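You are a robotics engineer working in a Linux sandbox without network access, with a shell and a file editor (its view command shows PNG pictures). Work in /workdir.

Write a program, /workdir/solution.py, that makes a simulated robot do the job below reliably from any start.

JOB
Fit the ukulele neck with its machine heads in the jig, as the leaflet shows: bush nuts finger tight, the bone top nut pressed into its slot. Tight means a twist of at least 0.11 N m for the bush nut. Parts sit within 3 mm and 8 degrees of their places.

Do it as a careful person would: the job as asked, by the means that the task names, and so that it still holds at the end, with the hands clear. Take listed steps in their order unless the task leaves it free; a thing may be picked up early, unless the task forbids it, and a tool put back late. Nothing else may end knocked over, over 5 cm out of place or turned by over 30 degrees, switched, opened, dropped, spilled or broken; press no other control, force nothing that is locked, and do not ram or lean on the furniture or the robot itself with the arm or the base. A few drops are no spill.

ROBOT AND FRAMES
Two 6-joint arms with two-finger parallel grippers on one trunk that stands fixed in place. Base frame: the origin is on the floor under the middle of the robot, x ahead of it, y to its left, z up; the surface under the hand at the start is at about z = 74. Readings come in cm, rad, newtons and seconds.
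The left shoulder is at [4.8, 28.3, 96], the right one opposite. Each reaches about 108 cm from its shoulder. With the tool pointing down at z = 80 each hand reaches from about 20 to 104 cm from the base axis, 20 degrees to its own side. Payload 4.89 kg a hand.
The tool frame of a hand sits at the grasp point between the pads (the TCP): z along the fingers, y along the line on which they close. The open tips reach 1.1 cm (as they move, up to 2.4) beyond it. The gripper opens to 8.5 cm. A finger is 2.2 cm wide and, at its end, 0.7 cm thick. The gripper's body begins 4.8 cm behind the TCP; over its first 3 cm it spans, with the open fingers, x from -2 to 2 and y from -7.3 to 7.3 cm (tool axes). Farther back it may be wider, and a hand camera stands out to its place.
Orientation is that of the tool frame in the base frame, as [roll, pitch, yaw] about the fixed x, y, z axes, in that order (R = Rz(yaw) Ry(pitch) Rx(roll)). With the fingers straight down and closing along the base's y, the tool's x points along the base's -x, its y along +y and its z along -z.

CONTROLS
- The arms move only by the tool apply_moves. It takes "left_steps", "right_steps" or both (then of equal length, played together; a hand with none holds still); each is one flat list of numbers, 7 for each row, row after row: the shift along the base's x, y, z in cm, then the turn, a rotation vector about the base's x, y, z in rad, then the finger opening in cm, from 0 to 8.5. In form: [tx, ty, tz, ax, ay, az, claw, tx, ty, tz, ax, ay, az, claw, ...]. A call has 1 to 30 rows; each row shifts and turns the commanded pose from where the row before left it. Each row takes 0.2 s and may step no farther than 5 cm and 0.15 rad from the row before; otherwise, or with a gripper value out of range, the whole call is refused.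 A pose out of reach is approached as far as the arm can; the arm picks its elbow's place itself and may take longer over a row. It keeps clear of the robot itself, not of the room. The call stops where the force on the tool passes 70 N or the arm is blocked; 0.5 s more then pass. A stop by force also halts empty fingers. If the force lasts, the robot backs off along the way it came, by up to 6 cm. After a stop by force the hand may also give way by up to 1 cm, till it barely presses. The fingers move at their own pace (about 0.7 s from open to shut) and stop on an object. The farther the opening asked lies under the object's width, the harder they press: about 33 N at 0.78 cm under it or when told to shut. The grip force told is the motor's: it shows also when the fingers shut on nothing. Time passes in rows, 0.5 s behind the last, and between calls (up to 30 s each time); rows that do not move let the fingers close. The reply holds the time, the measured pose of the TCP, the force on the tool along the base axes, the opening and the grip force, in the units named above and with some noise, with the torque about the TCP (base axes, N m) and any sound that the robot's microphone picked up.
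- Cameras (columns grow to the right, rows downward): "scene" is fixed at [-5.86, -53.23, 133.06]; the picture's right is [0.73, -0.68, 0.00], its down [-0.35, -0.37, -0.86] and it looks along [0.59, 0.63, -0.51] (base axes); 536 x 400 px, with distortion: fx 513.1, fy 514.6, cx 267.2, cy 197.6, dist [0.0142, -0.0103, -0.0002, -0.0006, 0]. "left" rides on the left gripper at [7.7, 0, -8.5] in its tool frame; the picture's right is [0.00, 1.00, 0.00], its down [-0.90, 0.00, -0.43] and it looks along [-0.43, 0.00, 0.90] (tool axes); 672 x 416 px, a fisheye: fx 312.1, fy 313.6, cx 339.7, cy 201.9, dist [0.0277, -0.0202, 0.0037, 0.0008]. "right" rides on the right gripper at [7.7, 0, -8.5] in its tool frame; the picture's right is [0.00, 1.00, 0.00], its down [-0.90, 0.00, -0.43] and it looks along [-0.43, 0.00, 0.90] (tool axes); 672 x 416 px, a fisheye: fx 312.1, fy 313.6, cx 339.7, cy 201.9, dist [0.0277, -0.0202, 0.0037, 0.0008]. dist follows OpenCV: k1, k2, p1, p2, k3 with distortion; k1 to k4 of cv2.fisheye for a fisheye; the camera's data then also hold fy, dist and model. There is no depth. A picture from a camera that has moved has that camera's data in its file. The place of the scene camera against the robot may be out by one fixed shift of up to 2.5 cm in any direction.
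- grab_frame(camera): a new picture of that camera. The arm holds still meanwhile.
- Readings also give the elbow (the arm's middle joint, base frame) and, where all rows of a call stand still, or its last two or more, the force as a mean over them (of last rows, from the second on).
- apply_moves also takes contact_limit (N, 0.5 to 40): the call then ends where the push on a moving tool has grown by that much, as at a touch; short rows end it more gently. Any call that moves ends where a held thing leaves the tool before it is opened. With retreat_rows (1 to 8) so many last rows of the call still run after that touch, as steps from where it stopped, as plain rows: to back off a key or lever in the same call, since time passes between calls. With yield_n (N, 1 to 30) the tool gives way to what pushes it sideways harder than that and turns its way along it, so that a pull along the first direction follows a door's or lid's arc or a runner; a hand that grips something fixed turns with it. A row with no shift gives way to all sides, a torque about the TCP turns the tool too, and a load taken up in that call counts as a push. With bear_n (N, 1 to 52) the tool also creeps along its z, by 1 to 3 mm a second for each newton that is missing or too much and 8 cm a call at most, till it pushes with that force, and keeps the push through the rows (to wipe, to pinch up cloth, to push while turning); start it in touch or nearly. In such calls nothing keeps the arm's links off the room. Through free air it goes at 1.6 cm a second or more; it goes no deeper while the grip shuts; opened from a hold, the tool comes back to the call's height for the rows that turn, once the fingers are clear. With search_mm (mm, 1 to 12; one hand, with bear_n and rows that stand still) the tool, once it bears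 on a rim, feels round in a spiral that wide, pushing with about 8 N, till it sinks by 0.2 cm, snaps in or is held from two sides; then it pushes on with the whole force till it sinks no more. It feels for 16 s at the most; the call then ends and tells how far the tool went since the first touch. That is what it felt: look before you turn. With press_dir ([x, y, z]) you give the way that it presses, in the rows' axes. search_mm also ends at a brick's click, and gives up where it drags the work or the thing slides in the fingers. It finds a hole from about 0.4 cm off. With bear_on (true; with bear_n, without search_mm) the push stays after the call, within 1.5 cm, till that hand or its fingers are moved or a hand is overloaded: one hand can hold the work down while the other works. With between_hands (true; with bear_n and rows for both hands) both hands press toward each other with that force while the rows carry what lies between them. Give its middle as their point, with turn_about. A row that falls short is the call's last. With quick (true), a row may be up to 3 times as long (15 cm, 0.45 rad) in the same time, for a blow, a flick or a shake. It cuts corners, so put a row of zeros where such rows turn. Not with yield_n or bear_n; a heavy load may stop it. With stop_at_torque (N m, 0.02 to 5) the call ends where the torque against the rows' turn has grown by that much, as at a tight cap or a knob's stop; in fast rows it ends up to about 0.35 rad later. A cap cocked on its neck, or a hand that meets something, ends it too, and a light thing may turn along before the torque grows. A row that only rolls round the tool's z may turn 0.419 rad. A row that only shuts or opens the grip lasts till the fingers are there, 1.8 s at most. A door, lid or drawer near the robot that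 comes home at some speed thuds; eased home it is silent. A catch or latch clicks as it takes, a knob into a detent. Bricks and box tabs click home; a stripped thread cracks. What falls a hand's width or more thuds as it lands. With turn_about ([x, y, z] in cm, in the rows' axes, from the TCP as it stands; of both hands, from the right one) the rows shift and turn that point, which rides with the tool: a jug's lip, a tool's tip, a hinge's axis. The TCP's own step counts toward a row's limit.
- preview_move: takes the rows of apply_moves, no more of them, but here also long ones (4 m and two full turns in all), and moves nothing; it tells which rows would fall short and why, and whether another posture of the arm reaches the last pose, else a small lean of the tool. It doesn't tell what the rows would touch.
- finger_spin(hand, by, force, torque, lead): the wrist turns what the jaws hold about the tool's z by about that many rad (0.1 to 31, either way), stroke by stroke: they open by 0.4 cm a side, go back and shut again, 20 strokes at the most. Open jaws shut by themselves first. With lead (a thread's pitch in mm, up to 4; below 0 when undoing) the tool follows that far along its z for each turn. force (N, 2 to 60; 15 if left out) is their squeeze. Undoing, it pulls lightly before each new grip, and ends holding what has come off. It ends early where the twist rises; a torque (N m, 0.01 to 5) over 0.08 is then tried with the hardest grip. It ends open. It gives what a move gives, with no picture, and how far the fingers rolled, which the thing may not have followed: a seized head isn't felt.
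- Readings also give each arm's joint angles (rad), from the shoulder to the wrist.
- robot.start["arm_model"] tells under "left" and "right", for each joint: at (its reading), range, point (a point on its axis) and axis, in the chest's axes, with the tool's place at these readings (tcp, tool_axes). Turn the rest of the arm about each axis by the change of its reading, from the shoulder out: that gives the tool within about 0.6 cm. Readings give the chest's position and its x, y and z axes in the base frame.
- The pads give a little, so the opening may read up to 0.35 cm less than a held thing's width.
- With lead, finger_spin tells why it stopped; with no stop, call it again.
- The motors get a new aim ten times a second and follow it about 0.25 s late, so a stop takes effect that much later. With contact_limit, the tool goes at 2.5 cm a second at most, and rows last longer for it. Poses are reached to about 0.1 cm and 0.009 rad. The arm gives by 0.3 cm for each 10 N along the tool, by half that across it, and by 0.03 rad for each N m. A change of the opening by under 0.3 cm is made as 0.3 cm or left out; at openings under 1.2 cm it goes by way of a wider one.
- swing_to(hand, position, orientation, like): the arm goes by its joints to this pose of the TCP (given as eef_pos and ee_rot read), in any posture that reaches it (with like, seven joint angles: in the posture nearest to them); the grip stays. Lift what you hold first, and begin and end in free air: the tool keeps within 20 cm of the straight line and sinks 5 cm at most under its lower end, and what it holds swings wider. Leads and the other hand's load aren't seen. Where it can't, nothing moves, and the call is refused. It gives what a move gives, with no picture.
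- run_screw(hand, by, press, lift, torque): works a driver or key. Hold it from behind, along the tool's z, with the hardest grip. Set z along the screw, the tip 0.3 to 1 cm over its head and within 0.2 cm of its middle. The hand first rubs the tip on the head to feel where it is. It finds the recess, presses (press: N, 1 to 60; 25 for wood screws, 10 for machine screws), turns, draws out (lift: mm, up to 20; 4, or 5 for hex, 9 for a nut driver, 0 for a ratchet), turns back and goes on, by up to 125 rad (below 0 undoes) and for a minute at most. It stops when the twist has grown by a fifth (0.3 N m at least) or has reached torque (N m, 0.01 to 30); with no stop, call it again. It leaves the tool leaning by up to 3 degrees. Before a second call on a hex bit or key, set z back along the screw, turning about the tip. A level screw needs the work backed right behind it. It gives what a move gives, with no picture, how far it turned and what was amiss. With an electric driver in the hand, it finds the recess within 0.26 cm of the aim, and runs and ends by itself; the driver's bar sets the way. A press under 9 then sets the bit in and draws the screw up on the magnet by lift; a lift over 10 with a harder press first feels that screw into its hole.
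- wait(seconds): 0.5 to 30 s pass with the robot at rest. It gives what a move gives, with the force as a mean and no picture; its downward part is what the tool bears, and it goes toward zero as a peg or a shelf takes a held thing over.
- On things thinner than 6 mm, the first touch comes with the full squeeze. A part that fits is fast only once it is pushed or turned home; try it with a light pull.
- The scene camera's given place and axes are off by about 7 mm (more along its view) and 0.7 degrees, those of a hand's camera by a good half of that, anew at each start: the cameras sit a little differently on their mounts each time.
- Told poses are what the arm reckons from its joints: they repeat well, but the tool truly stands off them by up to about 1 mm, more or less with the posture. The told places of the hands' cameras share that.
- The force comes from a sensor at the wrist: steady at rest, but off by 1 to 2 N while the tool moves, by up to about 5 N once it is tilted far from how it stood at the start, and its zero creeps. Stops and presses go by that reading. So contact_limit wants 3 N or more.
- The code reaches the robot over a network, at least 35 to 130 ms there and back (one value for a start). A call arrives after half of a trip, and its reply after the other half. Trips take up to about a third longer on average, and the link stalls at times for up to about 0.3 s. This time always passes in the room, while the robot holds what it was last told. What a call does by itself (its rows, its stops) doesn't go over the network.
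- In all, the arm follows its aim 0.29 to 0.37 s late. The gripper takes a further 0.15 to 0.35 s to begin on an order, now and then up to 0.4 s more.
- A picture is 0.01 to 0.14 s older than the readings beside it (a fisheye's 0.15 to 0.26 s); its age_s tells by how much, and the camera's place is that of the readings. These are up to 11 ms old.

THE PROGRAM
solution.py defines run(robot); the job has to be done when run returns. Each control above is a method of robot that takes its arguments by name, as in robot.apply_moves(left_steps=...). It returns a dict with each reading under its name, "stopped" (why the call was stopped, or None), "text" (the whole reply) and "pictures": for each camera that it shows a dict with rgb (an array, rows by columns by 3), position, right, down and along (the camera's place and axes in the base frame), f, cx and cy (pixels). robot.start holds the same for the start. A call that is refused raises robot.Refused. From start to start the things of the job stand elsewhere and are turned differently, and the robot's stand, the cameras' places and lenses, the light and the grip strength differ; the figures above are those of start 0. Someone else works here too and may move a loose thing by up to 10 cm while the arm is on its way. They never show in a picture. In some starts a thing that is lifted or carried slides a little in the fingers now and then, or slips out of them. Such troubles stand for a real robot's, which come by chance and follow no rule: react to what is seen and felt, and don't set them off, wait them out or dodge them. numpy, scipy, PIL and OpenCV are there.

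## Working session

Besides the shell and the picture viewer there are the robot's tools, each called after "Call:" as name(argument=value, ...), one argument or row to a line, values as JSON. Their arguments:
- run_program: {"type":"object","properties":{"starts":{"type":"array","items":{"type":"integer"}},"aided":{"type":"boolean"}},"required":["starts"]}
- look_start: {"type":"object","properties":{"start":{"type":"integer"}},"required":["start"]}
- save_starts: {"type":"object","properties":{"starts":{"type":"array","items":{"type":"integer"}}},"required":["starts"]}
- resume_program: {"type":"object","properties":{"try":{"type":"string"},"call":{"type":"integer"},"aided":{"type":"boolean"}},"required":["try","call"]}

Start 0 reads:
time: 0.0
left_eef_pos: [63.35, 23.46, 99.22]
left_ee_rot: [3.142, 0.0, -3.141]
left_ft_force: [0.0, 0.0, 0.0]
left_torque: [0.0, 0.0, 0.0]
left_grip_width: 8.51
left_gripper_force: 0.1
left_joint angles: [0.089, 0.284, 0.0, 1.635, 1.918, 1.571, 0.087]
left_elbow: [17.79, 40.31, 136.82]
right_eef_pos: [54.18, -26.82, 105.18]
right_ee_rot: [-3.141, 0.0, -3.141]
right_ft_force: [0.0, 0.0, 0.0]
right_torque: [0.0, 0.0, 0.0]
right_grip_width: 8.51
right_gripper_force: 0.0
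right_joint angles: [0.037, 0.014, 0.0, 1.792, 1.806, 1.571, 0.037]
right_elbow: [6.5, -41.31, 138.5]
chest position: [0.01, 0.0, 96.02]
chest axes: [[1.0, 0.0, 0.0], [0.0, 1.0, 0.0], [0.0, 0.0, 1.0]]
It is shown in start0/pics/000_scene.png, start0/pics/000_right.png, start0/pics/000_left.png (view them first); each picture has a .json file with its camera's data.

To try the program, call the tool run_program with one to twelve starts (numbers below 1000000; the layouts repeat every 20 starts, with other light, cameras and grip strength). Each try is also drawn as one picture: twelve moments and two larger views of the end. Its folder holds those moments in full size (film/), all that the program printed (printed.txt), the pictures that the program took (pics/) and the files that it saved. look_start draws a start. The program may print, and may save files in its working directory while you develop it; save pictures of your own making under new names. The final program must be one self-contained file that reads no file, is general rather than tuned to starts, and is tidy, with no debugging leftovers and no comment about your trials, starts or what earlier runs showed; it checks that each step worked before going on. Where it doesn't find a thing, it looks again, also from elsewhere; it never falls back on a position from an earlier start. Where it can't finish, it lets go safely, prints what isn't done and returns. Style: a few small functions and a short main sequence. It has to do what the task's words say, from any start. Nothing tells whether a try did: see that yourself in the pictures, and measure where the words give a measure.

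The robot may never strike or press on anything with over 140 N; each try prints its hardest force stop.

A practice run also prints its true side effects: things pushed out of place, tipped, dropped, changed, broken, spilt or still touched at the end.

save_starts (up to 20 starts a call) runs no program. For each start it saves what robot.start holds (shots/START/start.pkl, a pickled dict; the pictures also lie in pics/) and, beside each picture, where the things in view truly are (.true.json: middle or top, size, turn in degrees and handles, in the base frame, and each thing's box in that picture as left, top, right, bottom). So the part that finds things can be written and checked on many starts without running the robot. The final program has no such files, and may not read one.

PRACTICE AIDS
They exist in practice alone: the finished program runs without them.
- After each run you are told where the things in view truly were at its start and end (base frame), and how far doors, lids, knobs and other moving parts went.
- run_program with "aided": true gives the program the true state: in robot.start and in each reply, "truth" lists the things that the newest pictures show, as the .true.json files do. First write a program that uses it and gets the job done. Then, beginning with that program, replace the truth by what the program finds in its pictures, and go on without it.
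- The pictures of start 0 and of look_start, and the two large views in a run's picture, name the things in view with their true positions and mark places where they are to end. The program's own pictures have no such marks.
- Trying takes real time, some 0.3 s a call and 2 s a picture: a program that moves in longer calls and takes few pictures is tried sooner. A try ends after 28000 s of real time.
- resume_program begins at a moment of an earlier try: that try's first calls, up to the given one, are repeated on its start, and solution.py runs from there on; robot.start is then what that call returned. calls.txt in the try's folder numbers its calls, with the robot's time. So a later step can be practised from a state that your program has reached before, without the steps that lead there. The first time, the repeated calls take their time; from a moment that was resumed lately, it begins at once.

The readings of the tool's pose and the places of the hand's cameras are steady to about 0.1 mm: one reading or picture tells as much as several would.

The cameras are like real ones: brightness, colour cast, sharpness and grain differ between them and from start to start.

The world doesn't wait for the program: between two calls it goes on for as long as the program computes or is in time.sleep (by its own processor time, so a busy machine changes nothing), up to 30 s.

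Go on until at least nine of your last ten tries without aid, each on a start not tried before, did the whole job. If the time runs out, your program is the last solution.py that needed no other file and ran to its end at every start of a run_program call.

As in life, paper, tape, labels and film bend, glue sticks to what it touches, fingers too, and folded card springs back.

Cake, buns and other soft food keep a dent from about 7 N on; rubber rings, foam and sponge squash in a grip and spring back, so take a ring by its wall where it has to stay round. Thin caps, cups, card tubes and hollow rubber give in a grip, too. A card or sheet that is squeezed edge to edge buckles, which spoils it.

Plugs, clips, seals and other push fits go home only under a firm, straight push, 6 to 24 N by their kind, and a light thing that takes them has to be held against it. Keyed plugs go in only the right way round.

```bash
cd /workdir; ls -laR . | head -50; cat start0/pics/*.json; nproc; free -g; python3 -c "import cv2, numpy, scipy, sys; print(cv2.__version__, numpy.__version__, scipy.__version__, sys.version)"
```

```text
.:
total 16
drwxr-xr-x  4 agent agent 4096 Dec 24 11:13 .
drwxr-xr-x 22 root  root  4096 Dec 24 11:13 ..
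drwxr-xr-x  2 agent agent 4096 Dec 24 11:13 pics
drwxr-xr-x  3 agent agent 4096 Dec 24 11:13 start0

./pics:
total 8
drwxr-xr-x 2 agent agent 4096 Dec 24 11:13 .
drwxr-xr-x 4 agent agent 4096 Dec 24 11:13 ..

./start0:
total 12
drwxr-xr-x 3 agent agent 4096 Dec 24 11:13 .
drwxr-xr-x 4 agent agent 4096 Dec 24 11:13 ..
drwxr-xr-x 2 agent agent 4096 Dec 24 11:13 pics

./start0/pics:
total 1132
drwxr-xr-x 2 agent agent   4096 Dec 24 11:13 .
drwxr-xr-x 3 agent agent   4096 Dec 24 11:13 ..
-rw-r--r-- 1 agent agent    271 Jan  1  1970 000_left.json
-rw-r--r-- 1 agent agent 410260 Jan  1  1970 000_left.png
-rw-r--r-- 1 agent agent    272 Jan  1  1970 000_right.json
-rw-r--r-- 1 agent agent 399146 Jan  1  1970 000_right.png
-rw-r--r-- 1 agent agent    276 Jan  1  1970 000_scene.json
-rw-r--r-- 1 agent agent 319609 Jan  1  1970 000_scene.png
{"position": [55.63, 23.44, 107.71], "right": [-0.0004, 1.0, -0.0007], "down": [0.9034, 0.0006, 0.4288], "along": [0.4288, -0.0004, -0.9034], "f": 312.1, "cx": 339.7, "cy": 201.9, "fy": 313.6, "dist": [0.0277, -0.0202, 0.0037, 0.0008], "model": "fisheye", "age_s": 0.191}{"position": [46.41, -26.82, 113.51], "right": [-0.0014, 1.0, -0.0007], "down": [0.9031, 0.0016, 0.4294], "along": [0.4294, -0.0001, -0.9031], "f": 312.1, "cx": 339.7, "cy": 201.9, "fy": 313.6, "dist": [0.0277, -0.0202, 0.0037, 0.0008], "model": "fisheye", "age_s": 0.234}{"position": [-5.86, -53.23, 133.06], "right": [0.7305, -0.6829, 0.0], "down": [-0.3456, -0.3697, -0.8625], "along": [0.589, 0.6301, -0.5061], "f": 513.1, "cx": 267.2, "cy": 197.6, "fy": 514.6, "dist": [0.0142, -0.0103, -0.0002, -0.0006, 0], "model": "radial", "age_s": 0.087}2
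               total        used        free      shared  buff/cache   available
Mem:               3           0           3           0           0           3
Swap:              0           0           0
4.12.0 2.3.5 1.16.1 3.13.15 (main, Aug  5 2026, 12:25:43) [GCC 15.3.0]
```

View /workdir/start0/pics/000_scene.png

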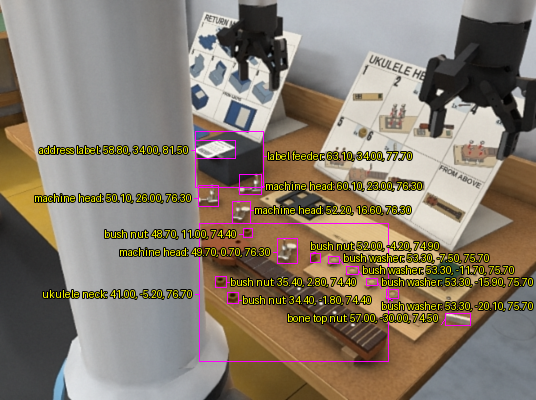

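View /workdir/start0/pics/000_right.png

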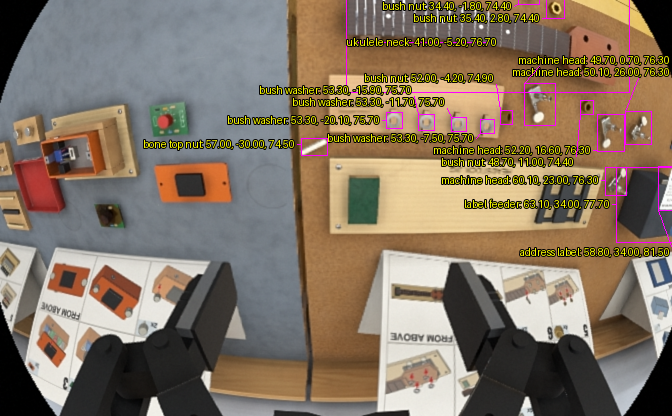

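View /workdir/start0/pics/000_left.png

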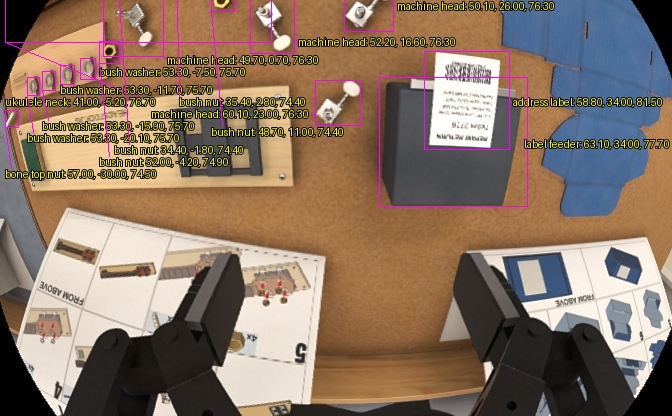

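Call:
save_starts(
  starts=[0,1,2,3,4,5,6,7,8,9,10,11,12,13,14,15,16,17,18,19],
)

```text
shots/0: start.pkl, pics/000_scene.true.json, pics/000_right.true.json, pics/000_left.true.json
shots/1: start.pkl, pics/000_scene.true.json, pics/000_right.true.json, pics/000_left.true.json
shots/2: start.pkl, pics/000_scene.true.json, pics/000_right.true.json, pics/000_left.true.json
shots/3: start.pkl, pics/000_scene.true.json, pics/000_right.true.json, pics/000_left.true.json
shots/4: start.pkl, pics/000_scene.true.json, pics/000_right.true.json, pics/000_left.true.json
shots/5: start.pkl, pics/000_scene.true.json, pics/000_right.true.json, pics/000_left.true.json
shots/6: start.pkl, pics/000_scene.true.json, pics/000_right.true.json, pics/000_left.true.json
shots/7: start.pkl, pics/000_scene.true.json, pics/000_right.true.json, pics/000_left.true.json
shots/8: start.pkl, pics/000_scene.true.json, pics/000_right.true.json, pics/000_left.true.json
shots/9: start.pkl, pics/000_scene.true.json, pics/000_right.true.json, pics/000_left.true.json
shots/10: start.pkl, pics/000_scene.true.json, pics/000_right.true.json, pics/000_left.true.json
shots/11: start.pkl, pics/000_scene.true.json, pics/000_right.true.json, pics/000_left.true.json
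shots/12: start.pkl, pics/000_scene.true.json, pics/000_right.true.json, pics/000_left.true.json
shots/13: start.pkl, pics/000_scene.true.json, pics/000_right.true.json, pics/000_left.true.json
shots/14: start.pkl, pics/000_scene.true.json, pics/000_right.true.json, pics/000_left.true.json
shots/15: start.pkl, pics/000_scene.true.json, pics/000_right.true.json, pics/000_left.true.json
shots/16: start.pkl, pics/000_scene.true.json, pics/000_right.true.json, pics/000_left.true.json
shots/17: start.pkl, pics/000_scene.true.json, pics/000_right.true.json, pics/000_left.true.json
shots/18: start.pkl, pics/000_scene.true.json, pics/000_right.true.json, pics/000_left.true.json
shots/19: start.pkl, pics/000_scene.true.json, pics/000_right.true.json, pics/000_left.true.json
```

Call:
look_start(
  start=1,
)

```text
time: 0.0
left_eef_pos: [57.71, 15.75, 98.21]
left_ee_rot: [-3.141, -0.002, -3.142]
left_ft_force: [0.0, 0.0, 0.0]
left_torque: [0.0, 0.0, 0.0]
left_grip_width: 8.51
left_gripper_force: 0.1
left_joint angles: [0.237, 0.243, 0.0, 1.717, 1.958, 1.571, 0.237]
left_elbow: [15.7, 38.89, 137.31]
right_eef_pos: [65.63, -31.75, 107.51]
right_ee_rot: [3.141, 0.0, -3.142]
right_ft_force: [0.0, 0.0, 0.0]
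right_torque: [0.0, 0.0, 0.0]
right_grip_width: 8.51
right_gripper_force: 0.1
right_joint angles: [-0.054, 0.243, 0.0, 1.471, 1.712, 1.571, -0.054]
right_elbow: [16.22, -41.77, 137.31]
chest position: [0.0, 0.01, 96.0]
chest axes: [[1.0, 0.0004, 0.0], [-0.0004, 1.0, 0.0], [0.0, 0.0, 1.0]]
pictures: runs/002_start1/pics/000_scene.png, runs/002_start1/pics/000_right.png, runs/002_start1/pics/000_left.png
```

```bash
cd /workdir; ls shots/0 shots/0/pics; for c in scene right left; do echo $c; python3 -c "
import json
d=json.load(open('shots/0/pics/000_$c.true.json'))
print(type(d))
for x in (d if isinstance(d,list) else d.items()): print(x)
"; done; python3 -c "
import pickle
d=pickle.load(open('shots/0/start.pkl','rb'))
for k,v in d.items():
    if k!='pictures': print(k, v)
print({k:(v if k!='rgb' else v.shape) for k,v in d['pictures']['left'].items()})
"
```

```text
shots/0:
pics
start.pkl

shots/0/pics:
000_left.json
000_left.png
000_left.true.json
000_right.json
000_right.png
000_right.true.json
000_scene.json
000_scene.png
000_scene.true.json
scene
<class 'dict'>
('time_s', 0.0)
('things', [{'name': 'ukulele neck', 'centre': [41.0, -5.2, 76.7], 'size': [41.6, 7.0, 2.3], 'yaw': -90.0, 'tilt': 0, 'foot_top_z': [75.6, 77.9], 'box': [199, 223, 388, 361]}, {'name': 'machine head', 'centre': [60.1, 23.0, 76.3], 'size': [2.6, 5.1, 4.6], 'yaw': 54.0, 'tilt': 0, 'foot_top_z': [74.0, 78.6], 'box': [239, 174, 261, 194]}, {'name': 'bush washer', 'centre': [53.3, -7.5, 75.7], 'size': [1.8, 1.8, 0.2], 'yaw': -90.0, 'tilt': 0, 'foot_top_z': [75.6, 75.8], 'box': [328, 256, 339, 263]}, {'name': 'machine head', 'centre': [52.2, 16.6, 76.3], 'size': [2.6, 5.1, 4.6], 'yaw': -58.0, 'tilt': 0, 'foot_top_z': [74.0, 78.6], 'box': [232, 201, 250, 223]}, {'name': 'bush washer', 'centre': [53.3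, -11.7, 75.7], 'size': [1.8, 1.8, 0.2], 'yaw': -90.0, 'tilt': 0, 'foot_top_z': [75.6, 75.8], 'box': [346, 266, 358, 274]}, {'name': 'machine head', 'centre': [50.1, 26.0, 76.3], 'size': [2.6, 5.1, 4.6], 'yaw': 55.0, 'tilt': 0, 'foot_top_z': [74.0, 78.6], 'box': [198, 185, 218, 206]}, {'name': 'bush washer', 'centre': [53.3, -15.9, 75.7], 'size': [1.8, 1.8, 0.2], 'yaw': -90.0, 'tilt': 0, 'foot_top_z': [75.6, 75.8], 'box': [366, 278, 377, 285]}, {'name': 'machine head', 'centre': [49.7, 0.7, 76.3], 'size': [2.6, 5.1, 4.6], 'yaw': -60.0, 'tilt': 0, 'foot_top_z': [74.0, 78.6], 'box': [277, 238, 297, 263]}, {'name': 'bush washer', 'centre': [53.3, -20.1, 75.7], 'size': [1.8, 1.8, 0.2], 'yaw': -90.0, 'tilt': 0, 'foot_top_z': [75.6, 75.8], 'box': [386, 289, 398, 298]}, {'name': 'bush nut', 'centre': [34.4, -1.8, 74.4], 'size': [1.6, 1.8, 0.9], 'yaw': -151.0, 'tilt': 0, 'foot_top_z': [74.0, 74.9], 'box': [227, 292, 238, 303]}, {'name': 'bush nut', 'centre': [35.4, 2.8, 74.4], 'size': [1.6, 1.8, 0.9], 'yaw': -4.0, 'tilt': 0, 'foot_top_z': [74.0, 74.9], 'box': [215, 276, 226, 287]}, {'name': 'bush nut', 'centre': [48.7, 11.0, 74.4], 'size': [1.6, 1.8, 0.9], 'yaw': -80.0, 'tilt': 0, 'foot_top_z': [74.0, 74.9], 'box': [243, 228, 252, 237]}, {'name': 'bush nut', 'centre': [52.0, -4.2, 74.9], 'size': [1.6, 1.8, 0.9], 'yaw': -76.0, 'tilt': 38, 'foot_top_z': [74.0, 75.7], 'box': [310, 253, 320, 262]}, {'name': 'bone top nut', 'centre': [57.0, -30.0, 74.5], 'size': [0.6, 3.6, 1.1], 'yaw': -153.0, 'tilt': 0, 'foot_top_z': [74.0, 75.1], 'box': [445, 313, 470, 325]}, {'name': 'address label', 'centre': [58.8, 34.0, 81.5], 'size': [6.0, 8.0, 0.0], 'yaw': -90.0, 'tilt': 0, 'foot_top_z': [81.5, 81.6], 'box': [195, 140, 235, 158]}, {'name': 'label feeder', 'centre': [63.1, 34.0, 77.7], 'size':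 [12.0, 11.8, 7.5], 'yaw': -90.0, 'tilt': 0, 'foot_top_z': [74.0, 81.5], 'box': [195, 131, 263, 187]}])
right
<class 'dict'>
('time_s', 0.0)
('things', [{'name': 'ukulele neck', 'centre': [41.0, -5.2, 76.7], 'size': [41.6, 7.0, 2.3], 'yaw': -90.0, 'tilt': 0, 'foot_top_z': [75.6, 77.9], 'box': [346, -12, 629, 92]}, {'name': 'machine head', 'centre': [60.1, 23.0, 76.3], 'size': [2.6, 5.1, 4.6], 'yaw': 54.0, 'tilt': 0, 'foot_top_z': [74.0, 78.6], 'box': [605, 167, 626, 195]}, {'name': 'bush washer', 'centre': [53.3, -7.5, 75.7], 'size': [1.8, 1.8, 0.2], 'yaw': -90.0, 'tilt': 0, 'foot_top_z': [75.6, 75.8], 'box': [480, 119, 494, 133]}, {'name': 'machine head', 'centre': [52.2, 16.6, 76.3], 'size': [2.6, 5.1, 4.6], 'yaw': -58.0, 'tilt': 0, 'foot_top_z': [74.0, 78.6], 'box': [597, 114, 624, 151]}, {'name': 'bush washer', 'centre': [53.3, -11.7, 75.7], 'size': [1.8, 1.8, 0.2], 'yaw': -90.0, 'tilt': 0, 'foot_top_z': [75.6, 75.8], 'box': [451, 117, 466, 131]}, {'name': 'machine head', 'centre': [50.1, 26.0, 76.3], 'size': [2.6, 5.1, 4.6], 'yaw': 55.0, 'tilt': 0, 'foot_top_z': [74.0, 78.6], 'box': [625, 111, 651, 144]}, {'name': 'bush washer', 'centre': [53.3, -15.9, 75.7], 'size': [1.8, 1.8, 0.2], 'yaw': -90.0, 'tilt': 0, 'foot_top_z': [75.6, 75.8], 'box': [418, 114, 434, 130]}, {'name': 'machine head', 'centre': [49.7, 0.7, 76.3], 'size': [2.6, 5.1, 4.6], 'yaw': -60.0, 'tilt': 0, 'foot_top_z': [74.0, 78.6], 'box': [524, 83, 555, 125]}, {'name': 'bush washer', 'centre': [53.3, -20.1, 75.7], 'size': [1.8, 1.8, 0.2], 'yaw': -90.0, 'tilt': 0, 'foot_top_z': [75.6, 75.8], 'box': [386, 112, 402, 128]}, {'name': 'bush nut', 'centre': [34.4, -1.8, 74.4], 'size': [1.6, 1.8, 0.9], 'yaw': -151.0, 'tilt': 0, 'foot_top_z': [74.0, 74.9], 'box': [518, -16, 539, 4]}, {'name': 'bush nut', 'centre':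 [35.4, 2.8, 74.4], 'size': [1.6, 1.8, 0.9], 'yaw': -4.0, 'tilt': 0, 'foot_top_z': [74.0, 74.9], 'box': [546, -1, 564, 18]}, {'name': 'bush nut', 'centre': [48.7, 11.0, 74.4], 'size': [1.6, 1.8, 0.9], 'yaw': -80.0, 'tilt': 0, 'foot_top_z': [74.0, 74.9], 'box': [580, 100, 593, 114]}, {'name': 'bush nut', 'centre': [52.0, -4.2, 74.9], 'size': [1.6, 1.8, 0.9], 'yaw': -76.0, 'tilt': 38, 'foot_top_z': [74.0, 75.7], 'box': [500, 110, 512, 124]}, {'name': 'bone top nut', 'centre': [57.0, -30.0, 74.5], 'size': [0.6, 3.6, 1.1], 'yaw': -153.0, 'tilt': 0, 'foot_top_z': [74.0, 75.1], 'box': [301, 138, 327, 155]}, {'name': 'address label', 'centre': [58.8, 34.0, 81.5], 'size': [6.0, 8.0, 0.0], 'yaw': -90.0, 'tilt': 0, 'foot_top_z': [81.5, 81.6], 'box': [658, 166, 685, 210]}, {'name': 'label feeder', 'centre': [63.1, 34.0, 77.7], 'size': [12.0, 11.8, 7.5], 'yaw': -90.0, 'tilt': 0, 'foot_top_z': [74.0, 81.5], 'box': [616, 167, 685, 242]}])
left
<class 'dict'>
('time_s', 0.0)
('things', [{'name': 'ukulele neck', 'centre': [41.0, -5.2, 76.7], 'size': [41.6, 7.0, 2.3], 'yaw': -90.0, 'tilt': 0, 'foot_top_z': [75.6, 77.9], 'box': [5, -110, 271, 42]}, {'name': 'machine head', 'centre': [60.1, 23.0, 76.3], 'size': [2.6, 5.1, 4.6], 'yaw': 54.0, 'tilt': 0, 'foot_top_z': [74.0, 78.6], 'box': [315, 80, 360, 125]}, {'name': 'bush washer', 'centre': [53.3, -7.5, 75.7], 'size': [1.8, 1.8, 0.2], 'yaw': -90.0, 'tilt': 0, 'foot_top_z': [75.6, 75.8], 'box': [80, 58, 95, 79]}, {'name': 'machine head', 'centre': [52.2, 16.6, 76.3], 'size': [2.6, 5.1, 4.6], 'yaw': -58.0, 'tilt': 0, 'foot_top_z': [74.0, 78.6], 'box': [250, -1, 294, 53]}, {'name': 'bush washer', 'centre': [53.3, -11.7, 75.7], 'size': [1.8, 1.8, 0.2], 'yaw': -90.0, 'tilt': 0, 'foot_top_z': [75.6, 75.8], 'box': [60, 65, 74, 84]}, {'name': 'machine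 head', 'centre': [50.1, 26.0, 76.3], 'size': [2.6, 5.1, 4.6], 'yaw': 55.0, 'tilt': 0, 'foot_top_z': [74.0, 78.6], 'box': [344, -16, 393, 31]}, {'name': 'bush washer', 'centre': [53.3, -15.9, 75.7], 'size': [1.8, 1.8, 0.2], 'yaw': -90.0, 'tilt': 0, 'foot_top_z': [75.6, 75.8], 'box': [42, 71, 55, 90]}, {'name': 'machine head', 'centre': [49.7, 0.7, 76.3], 'size': [2.6, 5.1, 4.6], 'yaw': -60.0, 'tilt': 0, 'foot_top_z': [74.0, 78.6], 'box': [103, -4, 163, 56]}, {'name': 'bush washer', 'centre': [53.3, -20.1, 75.7], 'size': [1.8, 1.8, 0.2], 'yaw': -90.0, 'tilt': 0, 'foot_top_z': [75.6, 75.8], 'box': [27, 77, 39, 95]}, {'name': 'bush nut', 'centre': [34.4, -1.8, 74.4], 'size': [1.6, 1.8, 0.9], 'yaw': -151.0, 'tilt': 0, 'foot_top_z': [74.0, 74.9], 'box': [114, -98, 145, -71]}, {'name': 'bush nut', 'centre': [35.4, 2.8, 74.4], 'size': [1.6, 1.8, 0.9], 'yaw': -4.0, 'tilt': 0, 'foot_top_z': [74.0, 74.9], 'box': [146, -101, 175, -77]}, {'name': 'bush nut', 'centre': [48.7, 11.0, 74.4], 'size': [1.6, 1.8, 0.9], 'yaw': -80.0, 'tilt': 0, 'foot_top_z': [74.0, 74.9], 'box': [211, -10, 234, 11]}, {'name': 'bush nut', 'centre': [52.0, -4.2, 74.9], 'size': [1.6, 1.8, 0.9], 'yaw': -76.0, 'tilt': 38, 'foot_top_z': [74.0, 75.7], 'box': [99, 41, 119, 63]}, {'name': 'bone top nut', 'centre': [57.0, -30.0, 74.5], 'size': [0.6, 3.6, 1.1], 'yaw': -153.0, 'tilt': 0, 'foot_top_z': [74.0, 75.1], 'box': [5, 110, 18, 127]}, {'name': 'address label', 'centre': [58.8, 34.0, 81.5], 'size': [6.0, 8.0, 0.0], 'yaw': -90.0, 'tilt': 0, 'foot_top_z': [81.5, 81.6], 'box': [424, 51, 509, 149]}, {'name': 'label feeder', 'centre': [63.1, 34.0, 77.7], 'size': [12.0, 11.8, 7.5], 'yaw': -90.0, 'tilt': 0, 'foot_top_z': [74.0, 81.5], 'box': [379, 77, 527, 206]}])
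stopped None
text time: 0.0
left_eef_pos: [63.35, 23.46, 99.22]
left_ee_rot: [3.142, 0.0, -3.141]
left_ft_force: [0.0, 0.0, 0.0]
left_torque: [0.0, 0.0, 0.0]
left_grip_width: 8.51
left_gripper_force: 0.1
left_joint angles: [0.089, 0.284, 0.0, 1.635, 1.918, 1.571, 0.087]
left_elbow: [17.79, 40.31, 136.82]
right_eef_pos: [54.18, -26.82, 105.18]
right_ee_rot: [-3.141, 0.0, -3.141]
right_ft_force: [0.0, 0.0, 0.0]
right_torque: [0.0, 0.0, 0.0]
right_grip_width: 8.51
right_gripper_force: 0.0
right_joint angles: [0.037, 0.014, 0.0, 1.792, 1.806, 1.571, 0.037]
right_elbow: [6.5, -41.31, 138.5]
chest position: [0.01, 0.0, 96.02]
chest axes: [[1.0, 0.0, 0.0], [0.0, 1.0, 0.0], [0.0, 0.0, 1.0]]
time 0.0
left_eef_pos [63.35, 23.46, 99.22]
left_ee_rot [3.142, 0.0, -3.141]
left_ft_force [0.0, 0.0, 0.0]
left_torque [0.0, 0.0, 0.0]
left_grip_width 8.51
left_gripper_force 0.1
left_joint angles [0.089, 0.284, 0.0, 1.635, 1.918, 1.571, 0.087]
left_elbow [17.79, 40.31, 136.82]
right_eef_pos [54.18, -26.82, 105.18]
right_ee_rot [-3.141, 0.0, -3.141]
right_ft_force [0.0, 0.0, 0.0]
right_torque [0.0, 0.0, 0.0]
right_grip_width 8.51
right_gripper_force 0.0
right_joint angles [0.037, 0.014, 0.0, 1.792, 1.806, 1.571, 0.037]
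right_elbow [6.5, -41.31, 138.5]
chest position [0.01, 0.0, 96.02]
chest axes [[1.0, 0.0, 0.0], [0.0, 1.0, 0.0], [0.0, 0.0, 1.0]]
arm_model {'left': {'at': [0.08849, 0.28414, 0.0, 1.63502, 1.91899, 1.5708, 0.08814], 'range': [[-2.96706, 2.96706], [-1.65806, 1.95477], [0.0, 0.0], [0.03491, 2.86234], [-1.15192, 4.76475], [-2.96706, 2.96706], [-3.05433, 3.05433]], 'point': [[6.0, 42.0, 0.0], [4.78, 28.25, 0.0], [4.78, 28.25, 0.0], [17.81, 40.25, 40.8], [54.51, 37.0, 27.42], [53.39, 24.35, 27.42], [63.35, 23.46, 17.42]], 'axis': [[0.0, 0.0, -1.0], [0.0883, 0.9961, 0.0], [0.0, 0.0, 0.0], [0.0883, 0.9961, 0.0], [-0.0883, -0.9961, 0.0], [0.9961, -0.0883, -0.0002], [0.0002, 0.0, 1.0]], 'slides': [False, False, False, False, False, False, False], 'tcp': [63.34, 23.46, 3.21], 'tool_axes': [[-1.0, 0.0003, 0.0002], [0.0003, 1.0, 0.0], [-0.0002, 0.0, -1.0]]}, 'right': {'at': [0.03718, 0.01344, 0.0, 1.7921, 1.80589, 1.57097, 0.03683], 'range': [[-2.96706, 2.96706], [-1.65806, 1.95477], [0.0, 0.0], [0.03491, 2.86234], [-1.15192, 4.76475], [-2.96706, 2.96706], [-3.05433, 3.05433]], 'point': [[6.0, -42.0, 0.0], [5.49, -28.21, 0.0], [5.49, -28.21, 0.0], [6.54, -41.28, 42.5], [44.64, -39.86, 33.38], [44.17, -27.17, 33.38], [54.17, -26.8, 23.38]], 'axis': [[0.0, 0.0, 1.0], [-0.0372, 0.9993, 0.0], [0.0, 0.0, 0.0], [-0.0372, 0.9993, 0.0], [0.0372, -0.9993, 0.0], [-0.9993, -0.0372, -0.0003], [0.0003, -0.0001, -1.0]], 'slides': [False, False, False, False, False, False, False], 'tcp': [54.17, -26.8, 9.17], 'tool_axes': [[-1.0, -0.0004, -0.0003], [-0.0004, 1.0, -0.0001], [0.0003, -0.0001, -1.0]]}}
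{'position': array([ 55.63,  23.44, 107.71]), 'right': array([-4.e-04,  1.e+00, -7.e-04]), 'down': array([9.034e-01, 6.000e-04, 4.288e-01]), 'along': array([ 4.288e-01, -4.000e-04, -9.034e-01]), 'f': 312.1, 'cx': 339.7, 'cy': 201.9, 'fy': 313.6, 'dist': array([ 0.0277, -0.0202,  0.0037,  0.0008]), 'model': 'fisheye', 'age_s': 0.191, 'rgb': (416, 672, 3)}
```

View /workdir/runs/002_start1/pics/000_scene.png

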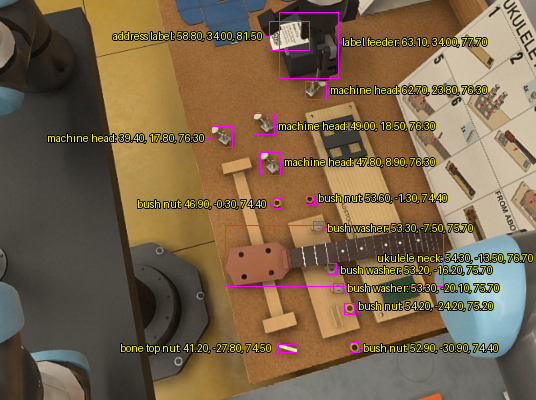

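View /workdir/runs/002_start1/pics/000_right.png

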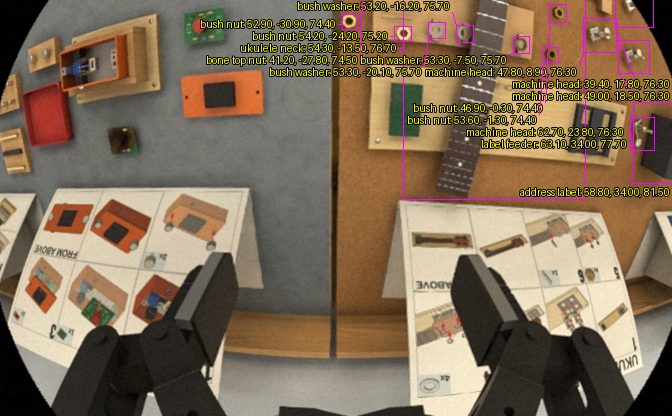

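```bash
cd /workdir; cat > /workdir/tr.py <<'E'
import json,pickle,sys
def truth(s):
    out=[];seen=set()
    for c in ('scene','right','left'):
        for t in json.load(open(f'/workdir/shots/{s}/pics/000_{c}.true.json'))['things']:
            k=(t['name'],tuple(t['centre']))
            if k in seen: continue
            seen.add(k); out.append(t)
    return out
if __name__=='__main__':
  for s in range(20):
    d=pickle.load(open(f'shots/{s}/start.pkl','rb'))
    print('== start',s,d['left_eef_pos'],d['right_eef_pos'],d['pictures']['scene']['position'], d['chest position'])
    T=truth(s)
    for n in sorted(set(t['name'] for t in T)):
        print('  ',n, ' '.join(f"{t['centre']}y{t['yaw']:.0f}"+(f"T{t['tilt']}" if t['tilt'] else '') for t in T if t['name']==n))
E
python3 tr.py
```

```text
== start 0 [63.35, 23.46, 99.22] [54.18, -26.82, 105.18] [ -5.86 -53.23 133.06] [0.01, 0.0, 96.02]
   address label [58.8, 34.0, 81.5]y-90
   bone top nut [57.0, -30.0, 74.5]y-153
   bush nut [34.4, -1.8, 74.4]y-151 [35.4, 2.8, 74.4]y-4 [48.7, 11.0, 74.4]y-80 [52.0, -4.2, 74.9]y-76T38
   bush washer [53.3, -7.5, 75.7]y-90 [53.3, -11.7, 75.7]y-90 [53.3, -15.9, 75.7]y-90 [53.3, -20.1, 75.7]y-90
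   label feeder [63.1, 34.0, 77.7]y-90
   machine head [60.1, 23.0, 76.3]y54 [52.2, 16.6, 76.3]y-58 [50.1, 26.0, 76.3]y55 [49.7, 0.7, 76.3]y-60
   ukulele neck [41.0, -5.2, 76.7]y-90
== start 1 [57.71, 15.75, 98.21] [65.63, -31.75, 107.51] [ 36.74 -32.15 167.61] [0.0, 0.01, 96.0]
   address label [58.8, 34.0, 81.5]y-90
   bone top nut [41.2, -27.8, 74.5]y59
   bush nut [46.9, -0.3, 74.4]y164 [52.9, -30.9, 74.4]y-162 [53.6, -1.3, 74.4]y-118 [54.2, -24.2, 75.2]y1
   bush washer [53.3, -7.5, 75.7]y-90 [53.3, -11.7, 75.8]y-90T12 [53.2, -16.2, 75.7]y-93 [53.3, -20.1, 75.7]y-90
   label feeder [63.1, 34.0, 77.7]y-90
   machine head [47.8, 8.9, 76.3]y26 [39.4, 17.8, 76.3]y38 [62.7, 23.8, 76.3]y-55 [49.0, 18.5, 76.3]y30
   ukulele neck [54.3, -13.5, 76.7]y-7T13
== start 2 [60.98, 37.18, 99.79] [61.84, -26.65, 100.37] [ 22.42 -73.69 103.97] [-0.01, 0.01, 95.99]
   address label [58.8, 39.0, 81.5]y-90
   bone top nut [43.9, -25.5, 74.5]y-86
   bush nut [52.9, 34.9, 74.4]y61 [53.7, -20.4, 75.2]y-16 [57.1, -6.3, 74.4]y-19 [49.4, -23.8, 74.8]y-179T90
   bush washer [53.3, -2.5, 75.7]y-90 [53.3, -6.7, 75.7]y-90 [53.3, -10.9, 75.7]y-90 [53.3, -15.1, 75.7]y-90
   label feeder [63.1, 39.0, 77.7]y-90
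   machine head [50.0, 27.2, 76.3]y11 [56.2, 25.4, 76.3]y176 [49.4, 11.5, 76.3]y96 [53.6, 5.9, 76.3]y-102
   ukulele neck [39.1, -2.4, 76.7]y-86
== start 3 [63.91, 19.58, 108.94] [65.93, -33.18, 105.72] [ 12.69 -60.99 132.78] [0.01, 0.01, 96.01]
   address label [63.8, 39.0, 81.5]y-90
   back plate [67.0, -43.0, 74.8]y-90
   bone top nut [40.0, 3.1, 74.5]y12
   bush nut [52.0, -10.7, 74.8]y-85T30 [62.4, -23.5, 74.4]y-167 [61.7, 2.4, 74.4]y-44 [50.1, -24.3, 74.4]y161
   bush washer [58.3, -2.5, 75.7]y-90 [58.3, -6.7, 75.7]y-90 [58.3, -10.9, 75.7]y-90 [58.3, -15.1, 75.7]y-90
   machine head [52.1, 26.8, 76.3]y-169 [62.1, 22.5, 76.3]y-161 [53.5, 6.2, 76.3]y-163 [60.4, 8.8, 76.3]y138
   ukulele neck [45.9, 1.3, 76.7]y-90
== start 4 [58.47, 26.35, 101.43] [65.48, -23.27, 107.07] [ 38.26 -70.84 113.61] [-0.0, -0.01, 96.0]
   address label [68.8, 44.0, 81.5]y-90
   bone top nut [67.0, -22.0, 74.6]y151
   bush nut [44.5, 2.8, 74.4]y-85 [62.3, 10.1, 74.4]y-7 [60.4, 17.6, 74.4]y71 [59.6, -19.7, 74.4]y-177
   bush washer [61.6, 4.5, 75.7]y-88 [61.8, 0.3, 75.7]y-88 [61.9, -3.9, 75.7]y-88 [62.1, -8.1, 75.7]y-88
   label feeder [73.1, 44.0, 77.7]y-90
   machine head [64.6, 28.7, 76.3]y-73 [59.6, 22.6, 76.3]y63 [48.3, 30.4, 76.3]y51 [55.6, 33.8, 76.3]y-45
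   ukulele neck [51.0, 4.8, 76.7]y-90
== start 5 [63.05, 35.09, 106.37] [58.43, -14.82, 103.62] [  7.12 -47.06 132.44] [-0.02, -0.0, 96.0]
   address label [63.8, 39.0, 81.5]y-90
   bone top nut [62.9, -12.5, 74.5]y175
   bush nut [52.0, 4.2, 74.4]y-36 [61.2, 15.5, 74.4]y-149 [61.8, 0.3, 74.4]y82 [39.3, 8.1, 74.4]y141
   bush washer [58.1, -2.0, 75.7]y-91 [58.0, -6.2, 75.7]y-91 [58.0, -10.4, 75.7]y-91 [57.9, -14.6, 75.7]y-91
   label feeder [68.1, 39.0, 77.7]y-90
   machine head [49.3, 29.5, 76.3]y-15 [55.5, 21.6, 76.3]y-94 [55.2, 12.9, 76.3]y-89 [57.7, 5.5, 76.3]y-73
   ukulele neck [45.8, 0.5, 76.7]y-90
== start 6 [66.98, 21.8, 102.93] [57.07, -27.38, 99.95] [ 27.55 -77.83 110.89] [-0.0, -0.02, 96.0]
   address label [68.8, 34.0, 81.5]y-90
   bone top nut [56.3, -18.6, 74.5]y-172
   bush nut [45.1, -20.4, 74.4]y162 [70.1, -29.2, 74.4]y-19 [59.8, -29.8, 74.4]y32 [63.5, -3.9, 74.4]y49
   bush washer [63.3, -7.5, 75.7]y-90 [63.3, -11.7, 75.7]y-90 [63.3, -15.9, 75.7]y-90 [63.3, -20.1, 75.7]y-90
   fittings board [61.5, -16.5, 74.8]y-90
   machine head [61.7, 14.0, 76.3]y-171 [62.4, 25.3, 76.3]y-164 [62.5, 4.8, 76.3]y94 [60.9, 0.1, 76.3]y-93
   ukulele neck [51.5, 6.7, 76.7]y93T3
== start 7 [59.79, 20.35, 101.08] [54.38, -25.65, 109.09] [ 14.04 -55.63 140.75] [-0.0, 0.0, 95.98]
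   address label [63.8, 34.0, 81.5]y-90
   bone top nut [52.6, -16.0, 75.3]y76T25
   bush nut [58.8, 0.9, 74.4]y20 [64.9, -29.9, 74.4]y-68 [62.0, -10.5, 74.4]y74 [59.7, -2.8, 74.4]y167
   bush washer [58.3, -7.5, 75.7]y-90 [58.3, -11.7, 75.7]y-90 [58.3, -15.9, 75.7]y-90 [58.3, -20.1, 75.7]y-90
   label feeder [68.1, 34.0, 77.7]y-90
   machine head [69.3, 22.4, 76.3]y-103 [50.4, 19.9, 76.3]y-139 [53.9, 0.9, 76.3]y-17 [60.1, 6.7, 76.3]y179
   ukulele neck [46.0, -5.2, 76.7]y-90
== start 8 [55.11, 10.28, 107.85] [50.61, -38.42, 102.34] [ 25.14  53.25 144.02] [0.01, -0.01, 95.99]
   bone top nut [52.5, -34.6, 74.5]y14
   bush nut [48.8, -33.8, 74.4]y0 [64.1, -35.7, 74.4]y-82 [40.8, -7.7, 74.4]y-30 [55.9, -6.3, 74.4]y-22
   bush washer [58.3, -12.5, 75.7]y-90 [58.3, -16.7, 75.7]y-90 [58.3, -20.9, 75.7]y-90 [58.3, -25.1, 75.7]y-90
   fittings board [56.5, -21.5, 74.8]y-90
   machine head [60.9, 17.7, 76.3]y-89 [55.9, 26.4, 76.3]y71 [58.5, 10.3, 76.3]y-85 [59.2, 1.1, 76.3]y66
   new board [57.5, -55.0, 75.2]y-90
   ukulele neck [47.3, -8.1, 76.7]y-89
== start 9 [60.43, 31.51, 102.86] [69.05, -34.95, 102.09] [  5.37 -62.01 139.33] [-0.01, -0.01, 96.01]
   address label [63.8, 44.0, 81.5]y-90
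   back plate [67.0, -38.0, 74.8]y-90
   bone top nut [53.1, -13.9, 75.3]y-95
   bush nut [61.8, 1.5, 74.4]y-52 [59.9, 18.1, 74.4]y-145 [52.2, -17.0, 74.9]y-77T41 [62.1, -13.5, 74.4]y-39
   bush washer [58.3, 2.5, 75.7]y-90 [58.3, -1.7, 75.7]y-90 [58.3, -5.9, 75.7]y-90 [58.3, -10.1, 75.7]y-90
   machine head [63.4, 31.3, 76.3]y-96 [53.6, 16.0, 76.3]y-125 [52.6, 30.4, 76.3]y166 [56.7, 9.7, 76.3]y-94
   ukulele neck [44.4, 4.9, 76.7]y-86
== start 10 [64.21, 23.88, 99.54] [65.79, -40.09, 102.76] [ 11.64 -67.19 133.18] [0.01, -0.01, 96.01]
   address label [58.8, 34.0, 81.5]y-90
   bone top nut [47.7, -6.4, 74.5]y-179
   bush nut [57.1, 0.2, 74.4]y-153 [56.4, 8.8, 74.4]y-132 [52.6, -2.6, 74.4]y12 [50.0, -13.0, 75.2]y-119
   bush washer [53.9, -8.6, 75.7]y-87 [54.1, -12.8, 75.7]y-87 [54.3, -17.0, 75.7]y-87 [54.5, -21.1, 75.7]y-87
   label feeder [63.1, 34.0, 77.7]y-90
   machine head [38.8, 18.6, 76.3]y-139 [52.4, 15.3, 76.3]y-113 [52.5, 24.9, 76.3]y-156 [50.7, 5.6, 76.3]y172
   ukulele neck [40.4, -9.4, 76.7]y-87
== start 11 [59.57, 18.89, 98.37] [54.4, -32.05, 101.22] [ 11.7   20.77 155.19] [0.0, -0.01, 96.01]
   address label [58.8, 29.0, 81.5]y-90
   bone top nut [49.3, -30.7, 75.3]y-4
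   bush nut [61.1, 16.7, 74.4]y51 [56.3, 17.0, 74.4]y-130 [56.9, -20.2, 74.4]y151 [57.2, -3.6, 74.4]y-152
   bush washer [52.3, -13.4, 75.7]y-94 [52.0, -17.6, 75.7]y-94 [51.7, -21.8, 75.7]y-94 [51.5, -26.0, 75.7]y-94
   label feeder [63.1, 29.0, 77.7]y-90
   machine head [49.4, 18.6, 76.3]y-89 [49.5, 4.1, 76.3]y-112 [56.7, 7.0, 76.3]y3 [50.5, -2.0, 76.3]y-95
   ukulele neck [42.5, -29.2, 76.8]y-111T5
== start 12 [63.68, 19.56, 104.91] [52.83, -18.65, 108.99] [ 46.95  69.68 140.38] [-0.01, 0.02, 95.99]
   address label [63.8, 44.0, 81.5]y-90
   bone top nut [61.7, -17.7, 74.3]y18T90
   bush nut [54.5, 2.5, 75.2]y-90 [59.6, 6.3, 74.4]y7 [61.7, -6.3, 74.4]y63 [52.1, -17.1, 74.8]y45T32
   bush washer [58.3, 2.5, 75.7]y-90 [58.3, -1.7, 75.7]y-90 [58.3, -5.9, 75.7]y-90T1 [58.3, -10.1, 75.7]y-90T7
   label feeder [68.1, 44.0, 77.7]y-90
   machine head [63.3, 33.9, 76.3]y-117 [59.6, 18.5, 76.3]y157 [48.4, 29.6, 76.3]y52 [57.0, 11.6, 76.3]y-71
   ukulele neck [59.9, -7.2, 76.8]y-160T2
== start 13 [50.76, 23.59, 105.13] [59.25, -22.33, 101.98] [ 27.68  67.62 136.84] [-0.01, 0.01, 96.01]
   bone top nut [65.6, -14.4, 75.2]y-87T22
   bush nut [59.5, 6.6, 74.4]y112 [66.8, 10.3, 74.4]y-94 [67.2, -18.0, 74.4]y57 [60.2, -18.9, 74.8]y12T34
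   bush washer [63.3, 2.5, 75.7]y-90 [63.3, -1.7, 75.7]y-90 [63.3, -5.9, 75.7]y-90 [63.3, -10.1, 75.7]y-90
   fittings board [61.5, -6.5, 74.8]y-90
   machine head [66.5, 32.5, 76.3]y151 [59.0, 17.6, 76.3]y-12 [49.0, 28.1, 76.3]y141 [60.5, 11.2, 76.3]y-89
   new board [62.5, -40.0, 75.2]y-90
   ukulele neck [48.9, 1.4, 76.7]y-86
== start 14 [57.21, 18.17, 100.13] [54.33, -31.08, 99.62] [  4.88 -58.4  133.59] [-0.02, 0.01, 96.01]
   address label [68.8, 39.0, 81.5]y-90
   bone top nut [65.7, -24.1, 75.0]y-150T16
   bush nut [45.3, 3.3, 74.4]y-91 [45.0, -5.6, 74.4]y143 [67.4, 5.8, 74.4]y-59
   bush washer [63.3, -2.5, 75.7]y-90 [63.3, -6.7, 75.7]y-90 [63.3, -10.9, 75.7]y-90 [63.3, -15.1, 75.7]y-90
   fittings board [61.5, -11.5, 74.8]y-90
   machine head [63.8, 21.8, 76.3]y-53 [61.2, 12.3, 76.3]y-176 [51.0, 30.3, 76.3]y47 [62.9, 4.0, 76.3]y-179
   new board [62.5, -45.0, 75.2]y-90
   ukulele neck [55.0, -20.3, 76.5]y-92T13
== start 15 [64.58, 34.77, 108.53] [60.46, -23.41, 104.76] [ 29.51  18.58 171.7 ] [-0.01, -0.0, 96.0]
   address label [68.8, 49.0, 81.5]y-90
   bone top nut [64.2, -15.1, 74.5]y-5
   bush nut [64.8, -8.9, 75.2]y135 [55.8, -15.9, 74.4]y110 [67.4, -5.2, 74.4]y56 [56.9, -10.7, 74.4]y165
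   bush washer [63.3, 7.5, 75.7]y-90 [63.3, 3.3, 75.7]y-90 [63.3, -0.9, 75.7]y-90 [63.3, -5.1, 75.7]y-90
   machine head [51.7, 29.9, 76.3]y-65 [63.8, 43.4, 76.3]y-15 [60.3, 26.4, 76.3]y115 [60.2, 15.0, 76.3]y-104
   new board [62.5, -35.0, 75.2]y-90
   ukulele neck [49.9, -8.2, 76.8]y97T1
== start 16 [52.37, 20.07, 108.52] [61.68, -35.74, 103.47] [ 20.05 -71.76 138.01] [-0.0, 0.01, 95.99]
   back plate [62.0, -43.0, 74.8]y-90
   bone top nut [48.7, -19.1, 75.3]y123
   bush nut [57.2, -21.6, 74.4]y87 [54.6, 29.0, 74.4]y-14 [53.1, 3.9, 74.4]y141 [34.9, -7.8, 74.4]y-69
   bush washer [53.3, -2.5, 75.7]y-90 [53.3, -6.7, 75.7]y-90 [53.3, -10.9, 75.7]y-90 [53.3, -15.1, 75.7]y-90
   machine head [54.8, 8.7, 76.3]y-108 [39.2, 28.3, 76.3]y157 [50.5, 15.3, 76.3]y46 [56.9, 19.8, 76.3]y-175
   new board [52.5, -45.0, 75.2]y-90
   ukulele neck [41.0, -0.2, 76.7]y-90
== start 17 [62.61, 17.41, 102.04] [62.07, -30.91, 103.85] [ 23.69   5.86 174.37] [-0.01, 0.03, 96.0]
   address label [58.8, 39.0, 81.5]y-90
   back plate [62.0, -43.0, 74.8]y-90
   bone top nut [50.7, -24.6, 74.3]y117T90
   bush nut [56.7, -21.4, 74.4]y45 [57.2, -0.5, 74.4]y135 [57.4, -14.6, 74.4]y-116 [41.0, -22.1, 74.4]y24
   bush washer [53.3, -2.5, 75.8]y-90T18 [53.3, -6.7, 75.7]y-90T1 [53.3, -10.9, 75.7]y-90 [53.3, -15.1, 75.7]y-90
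   machine head [48.7, 12.8, 76.3]y-105 [41.9, 30.1, 76.3]y-72 [50.5, 18.8, 76.3]y55 [51.6, 7.1, 76.3]y-84
   ukulele neck [54.3, -4.9, 76.8]y170T2
== start 18 [61.32, 32.41, 106.16] [66.09, -28.73, 99.94] [ 21.28 -57.04 136.72] [0.0, 0.01, 96.0]
   address label [68.8, 39.0, 81.5]y-90
   back plate [72.0, -43.0, 74.8]y-90
   bone top nut [52.5, -24.4, 74.5]y94
   bush nut [62.9, 4.1, 74.4]y-108 [44.8, -3.6, 74.4]y-119 [58.3, -16.6, 75.2]y15 [67.1, -22.4, 74.4]y-152
   bush washer [63.3, -2.5, 75.7]y-90 [63.3, -6.7, 75.7]y-90 [63.3, -10.9, 75.7]y-90 [63.3, -15.1, 75.7]y-90
   machine head [60.1, 19.8, 76.3]y-159 [60.8, 30.2, 76.3]y136 [71.6, 28.5, 76.3]y-7 [61.8, 10.0, 76.3]y-99
   ukulele neck [51.7, -1.4, 76.7]y-92
== start 19 [61.58, 15.99, 99.72] [65.73, -41.62, 106.85] [ 27.36 -48.71 160.76] [-0.01, 0.01, 95.99]
   address label [63.8, 34.0, 81.5]y-90
   bone top nut [53.8, -8.0, 75.3]y117
   bush nut [38.2, 5.1, 74.4]y-118 [62.4, -4.0, 74.4]y79 [60.1, 0.3, 74.4]y-131 [59.2, -26.7, 75.2]y-155
   bush washer [58.3, -7.5, 75.7]y-90 [58.3, -11.7, 75.7]y-90 [58.3, -15.9, 75.7]y-90 [58.3, -20.1, 75.7]y-90
   label feeder [68.1, 34.0, 77.7]y-90
   machine head [49.9, 27.7, 76.3]y-2 [61.9, 23.2, 76.3]y21 [54.7, 19.1, 76.3]y11 [54.9, 5.4, 76.3]y-26
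   ukulele neck [46.5, -1.3, 76.7]y-91
```

```bash
cd /workdir; mkdir -p v; python3 -c "
import pickle,cv2,numpy as np
ims=[]
for s in range(20):
    d=pickle.load(open(f'shots/{s}/start.pkl','rb'))
    im=cv2.resize(d['pictures']['scene']['rgb'][:,:,::-1].copy(),(480,360))
    cv2.putText(im,str(s),(5,25),0,1,(0,0,255),2)
    ims.append(im)
cv2.imwrite('v/sc_a.png',np.vstack([np.hstack(ims[i:i+4]) for i in range(0,12,4)]))
cv2.imwrite('v/sc_b.png',np.vstack([np.hstack(ims[i:i+4]) for i in range(12,20,4)]))
"
```

```text
(no output)
```

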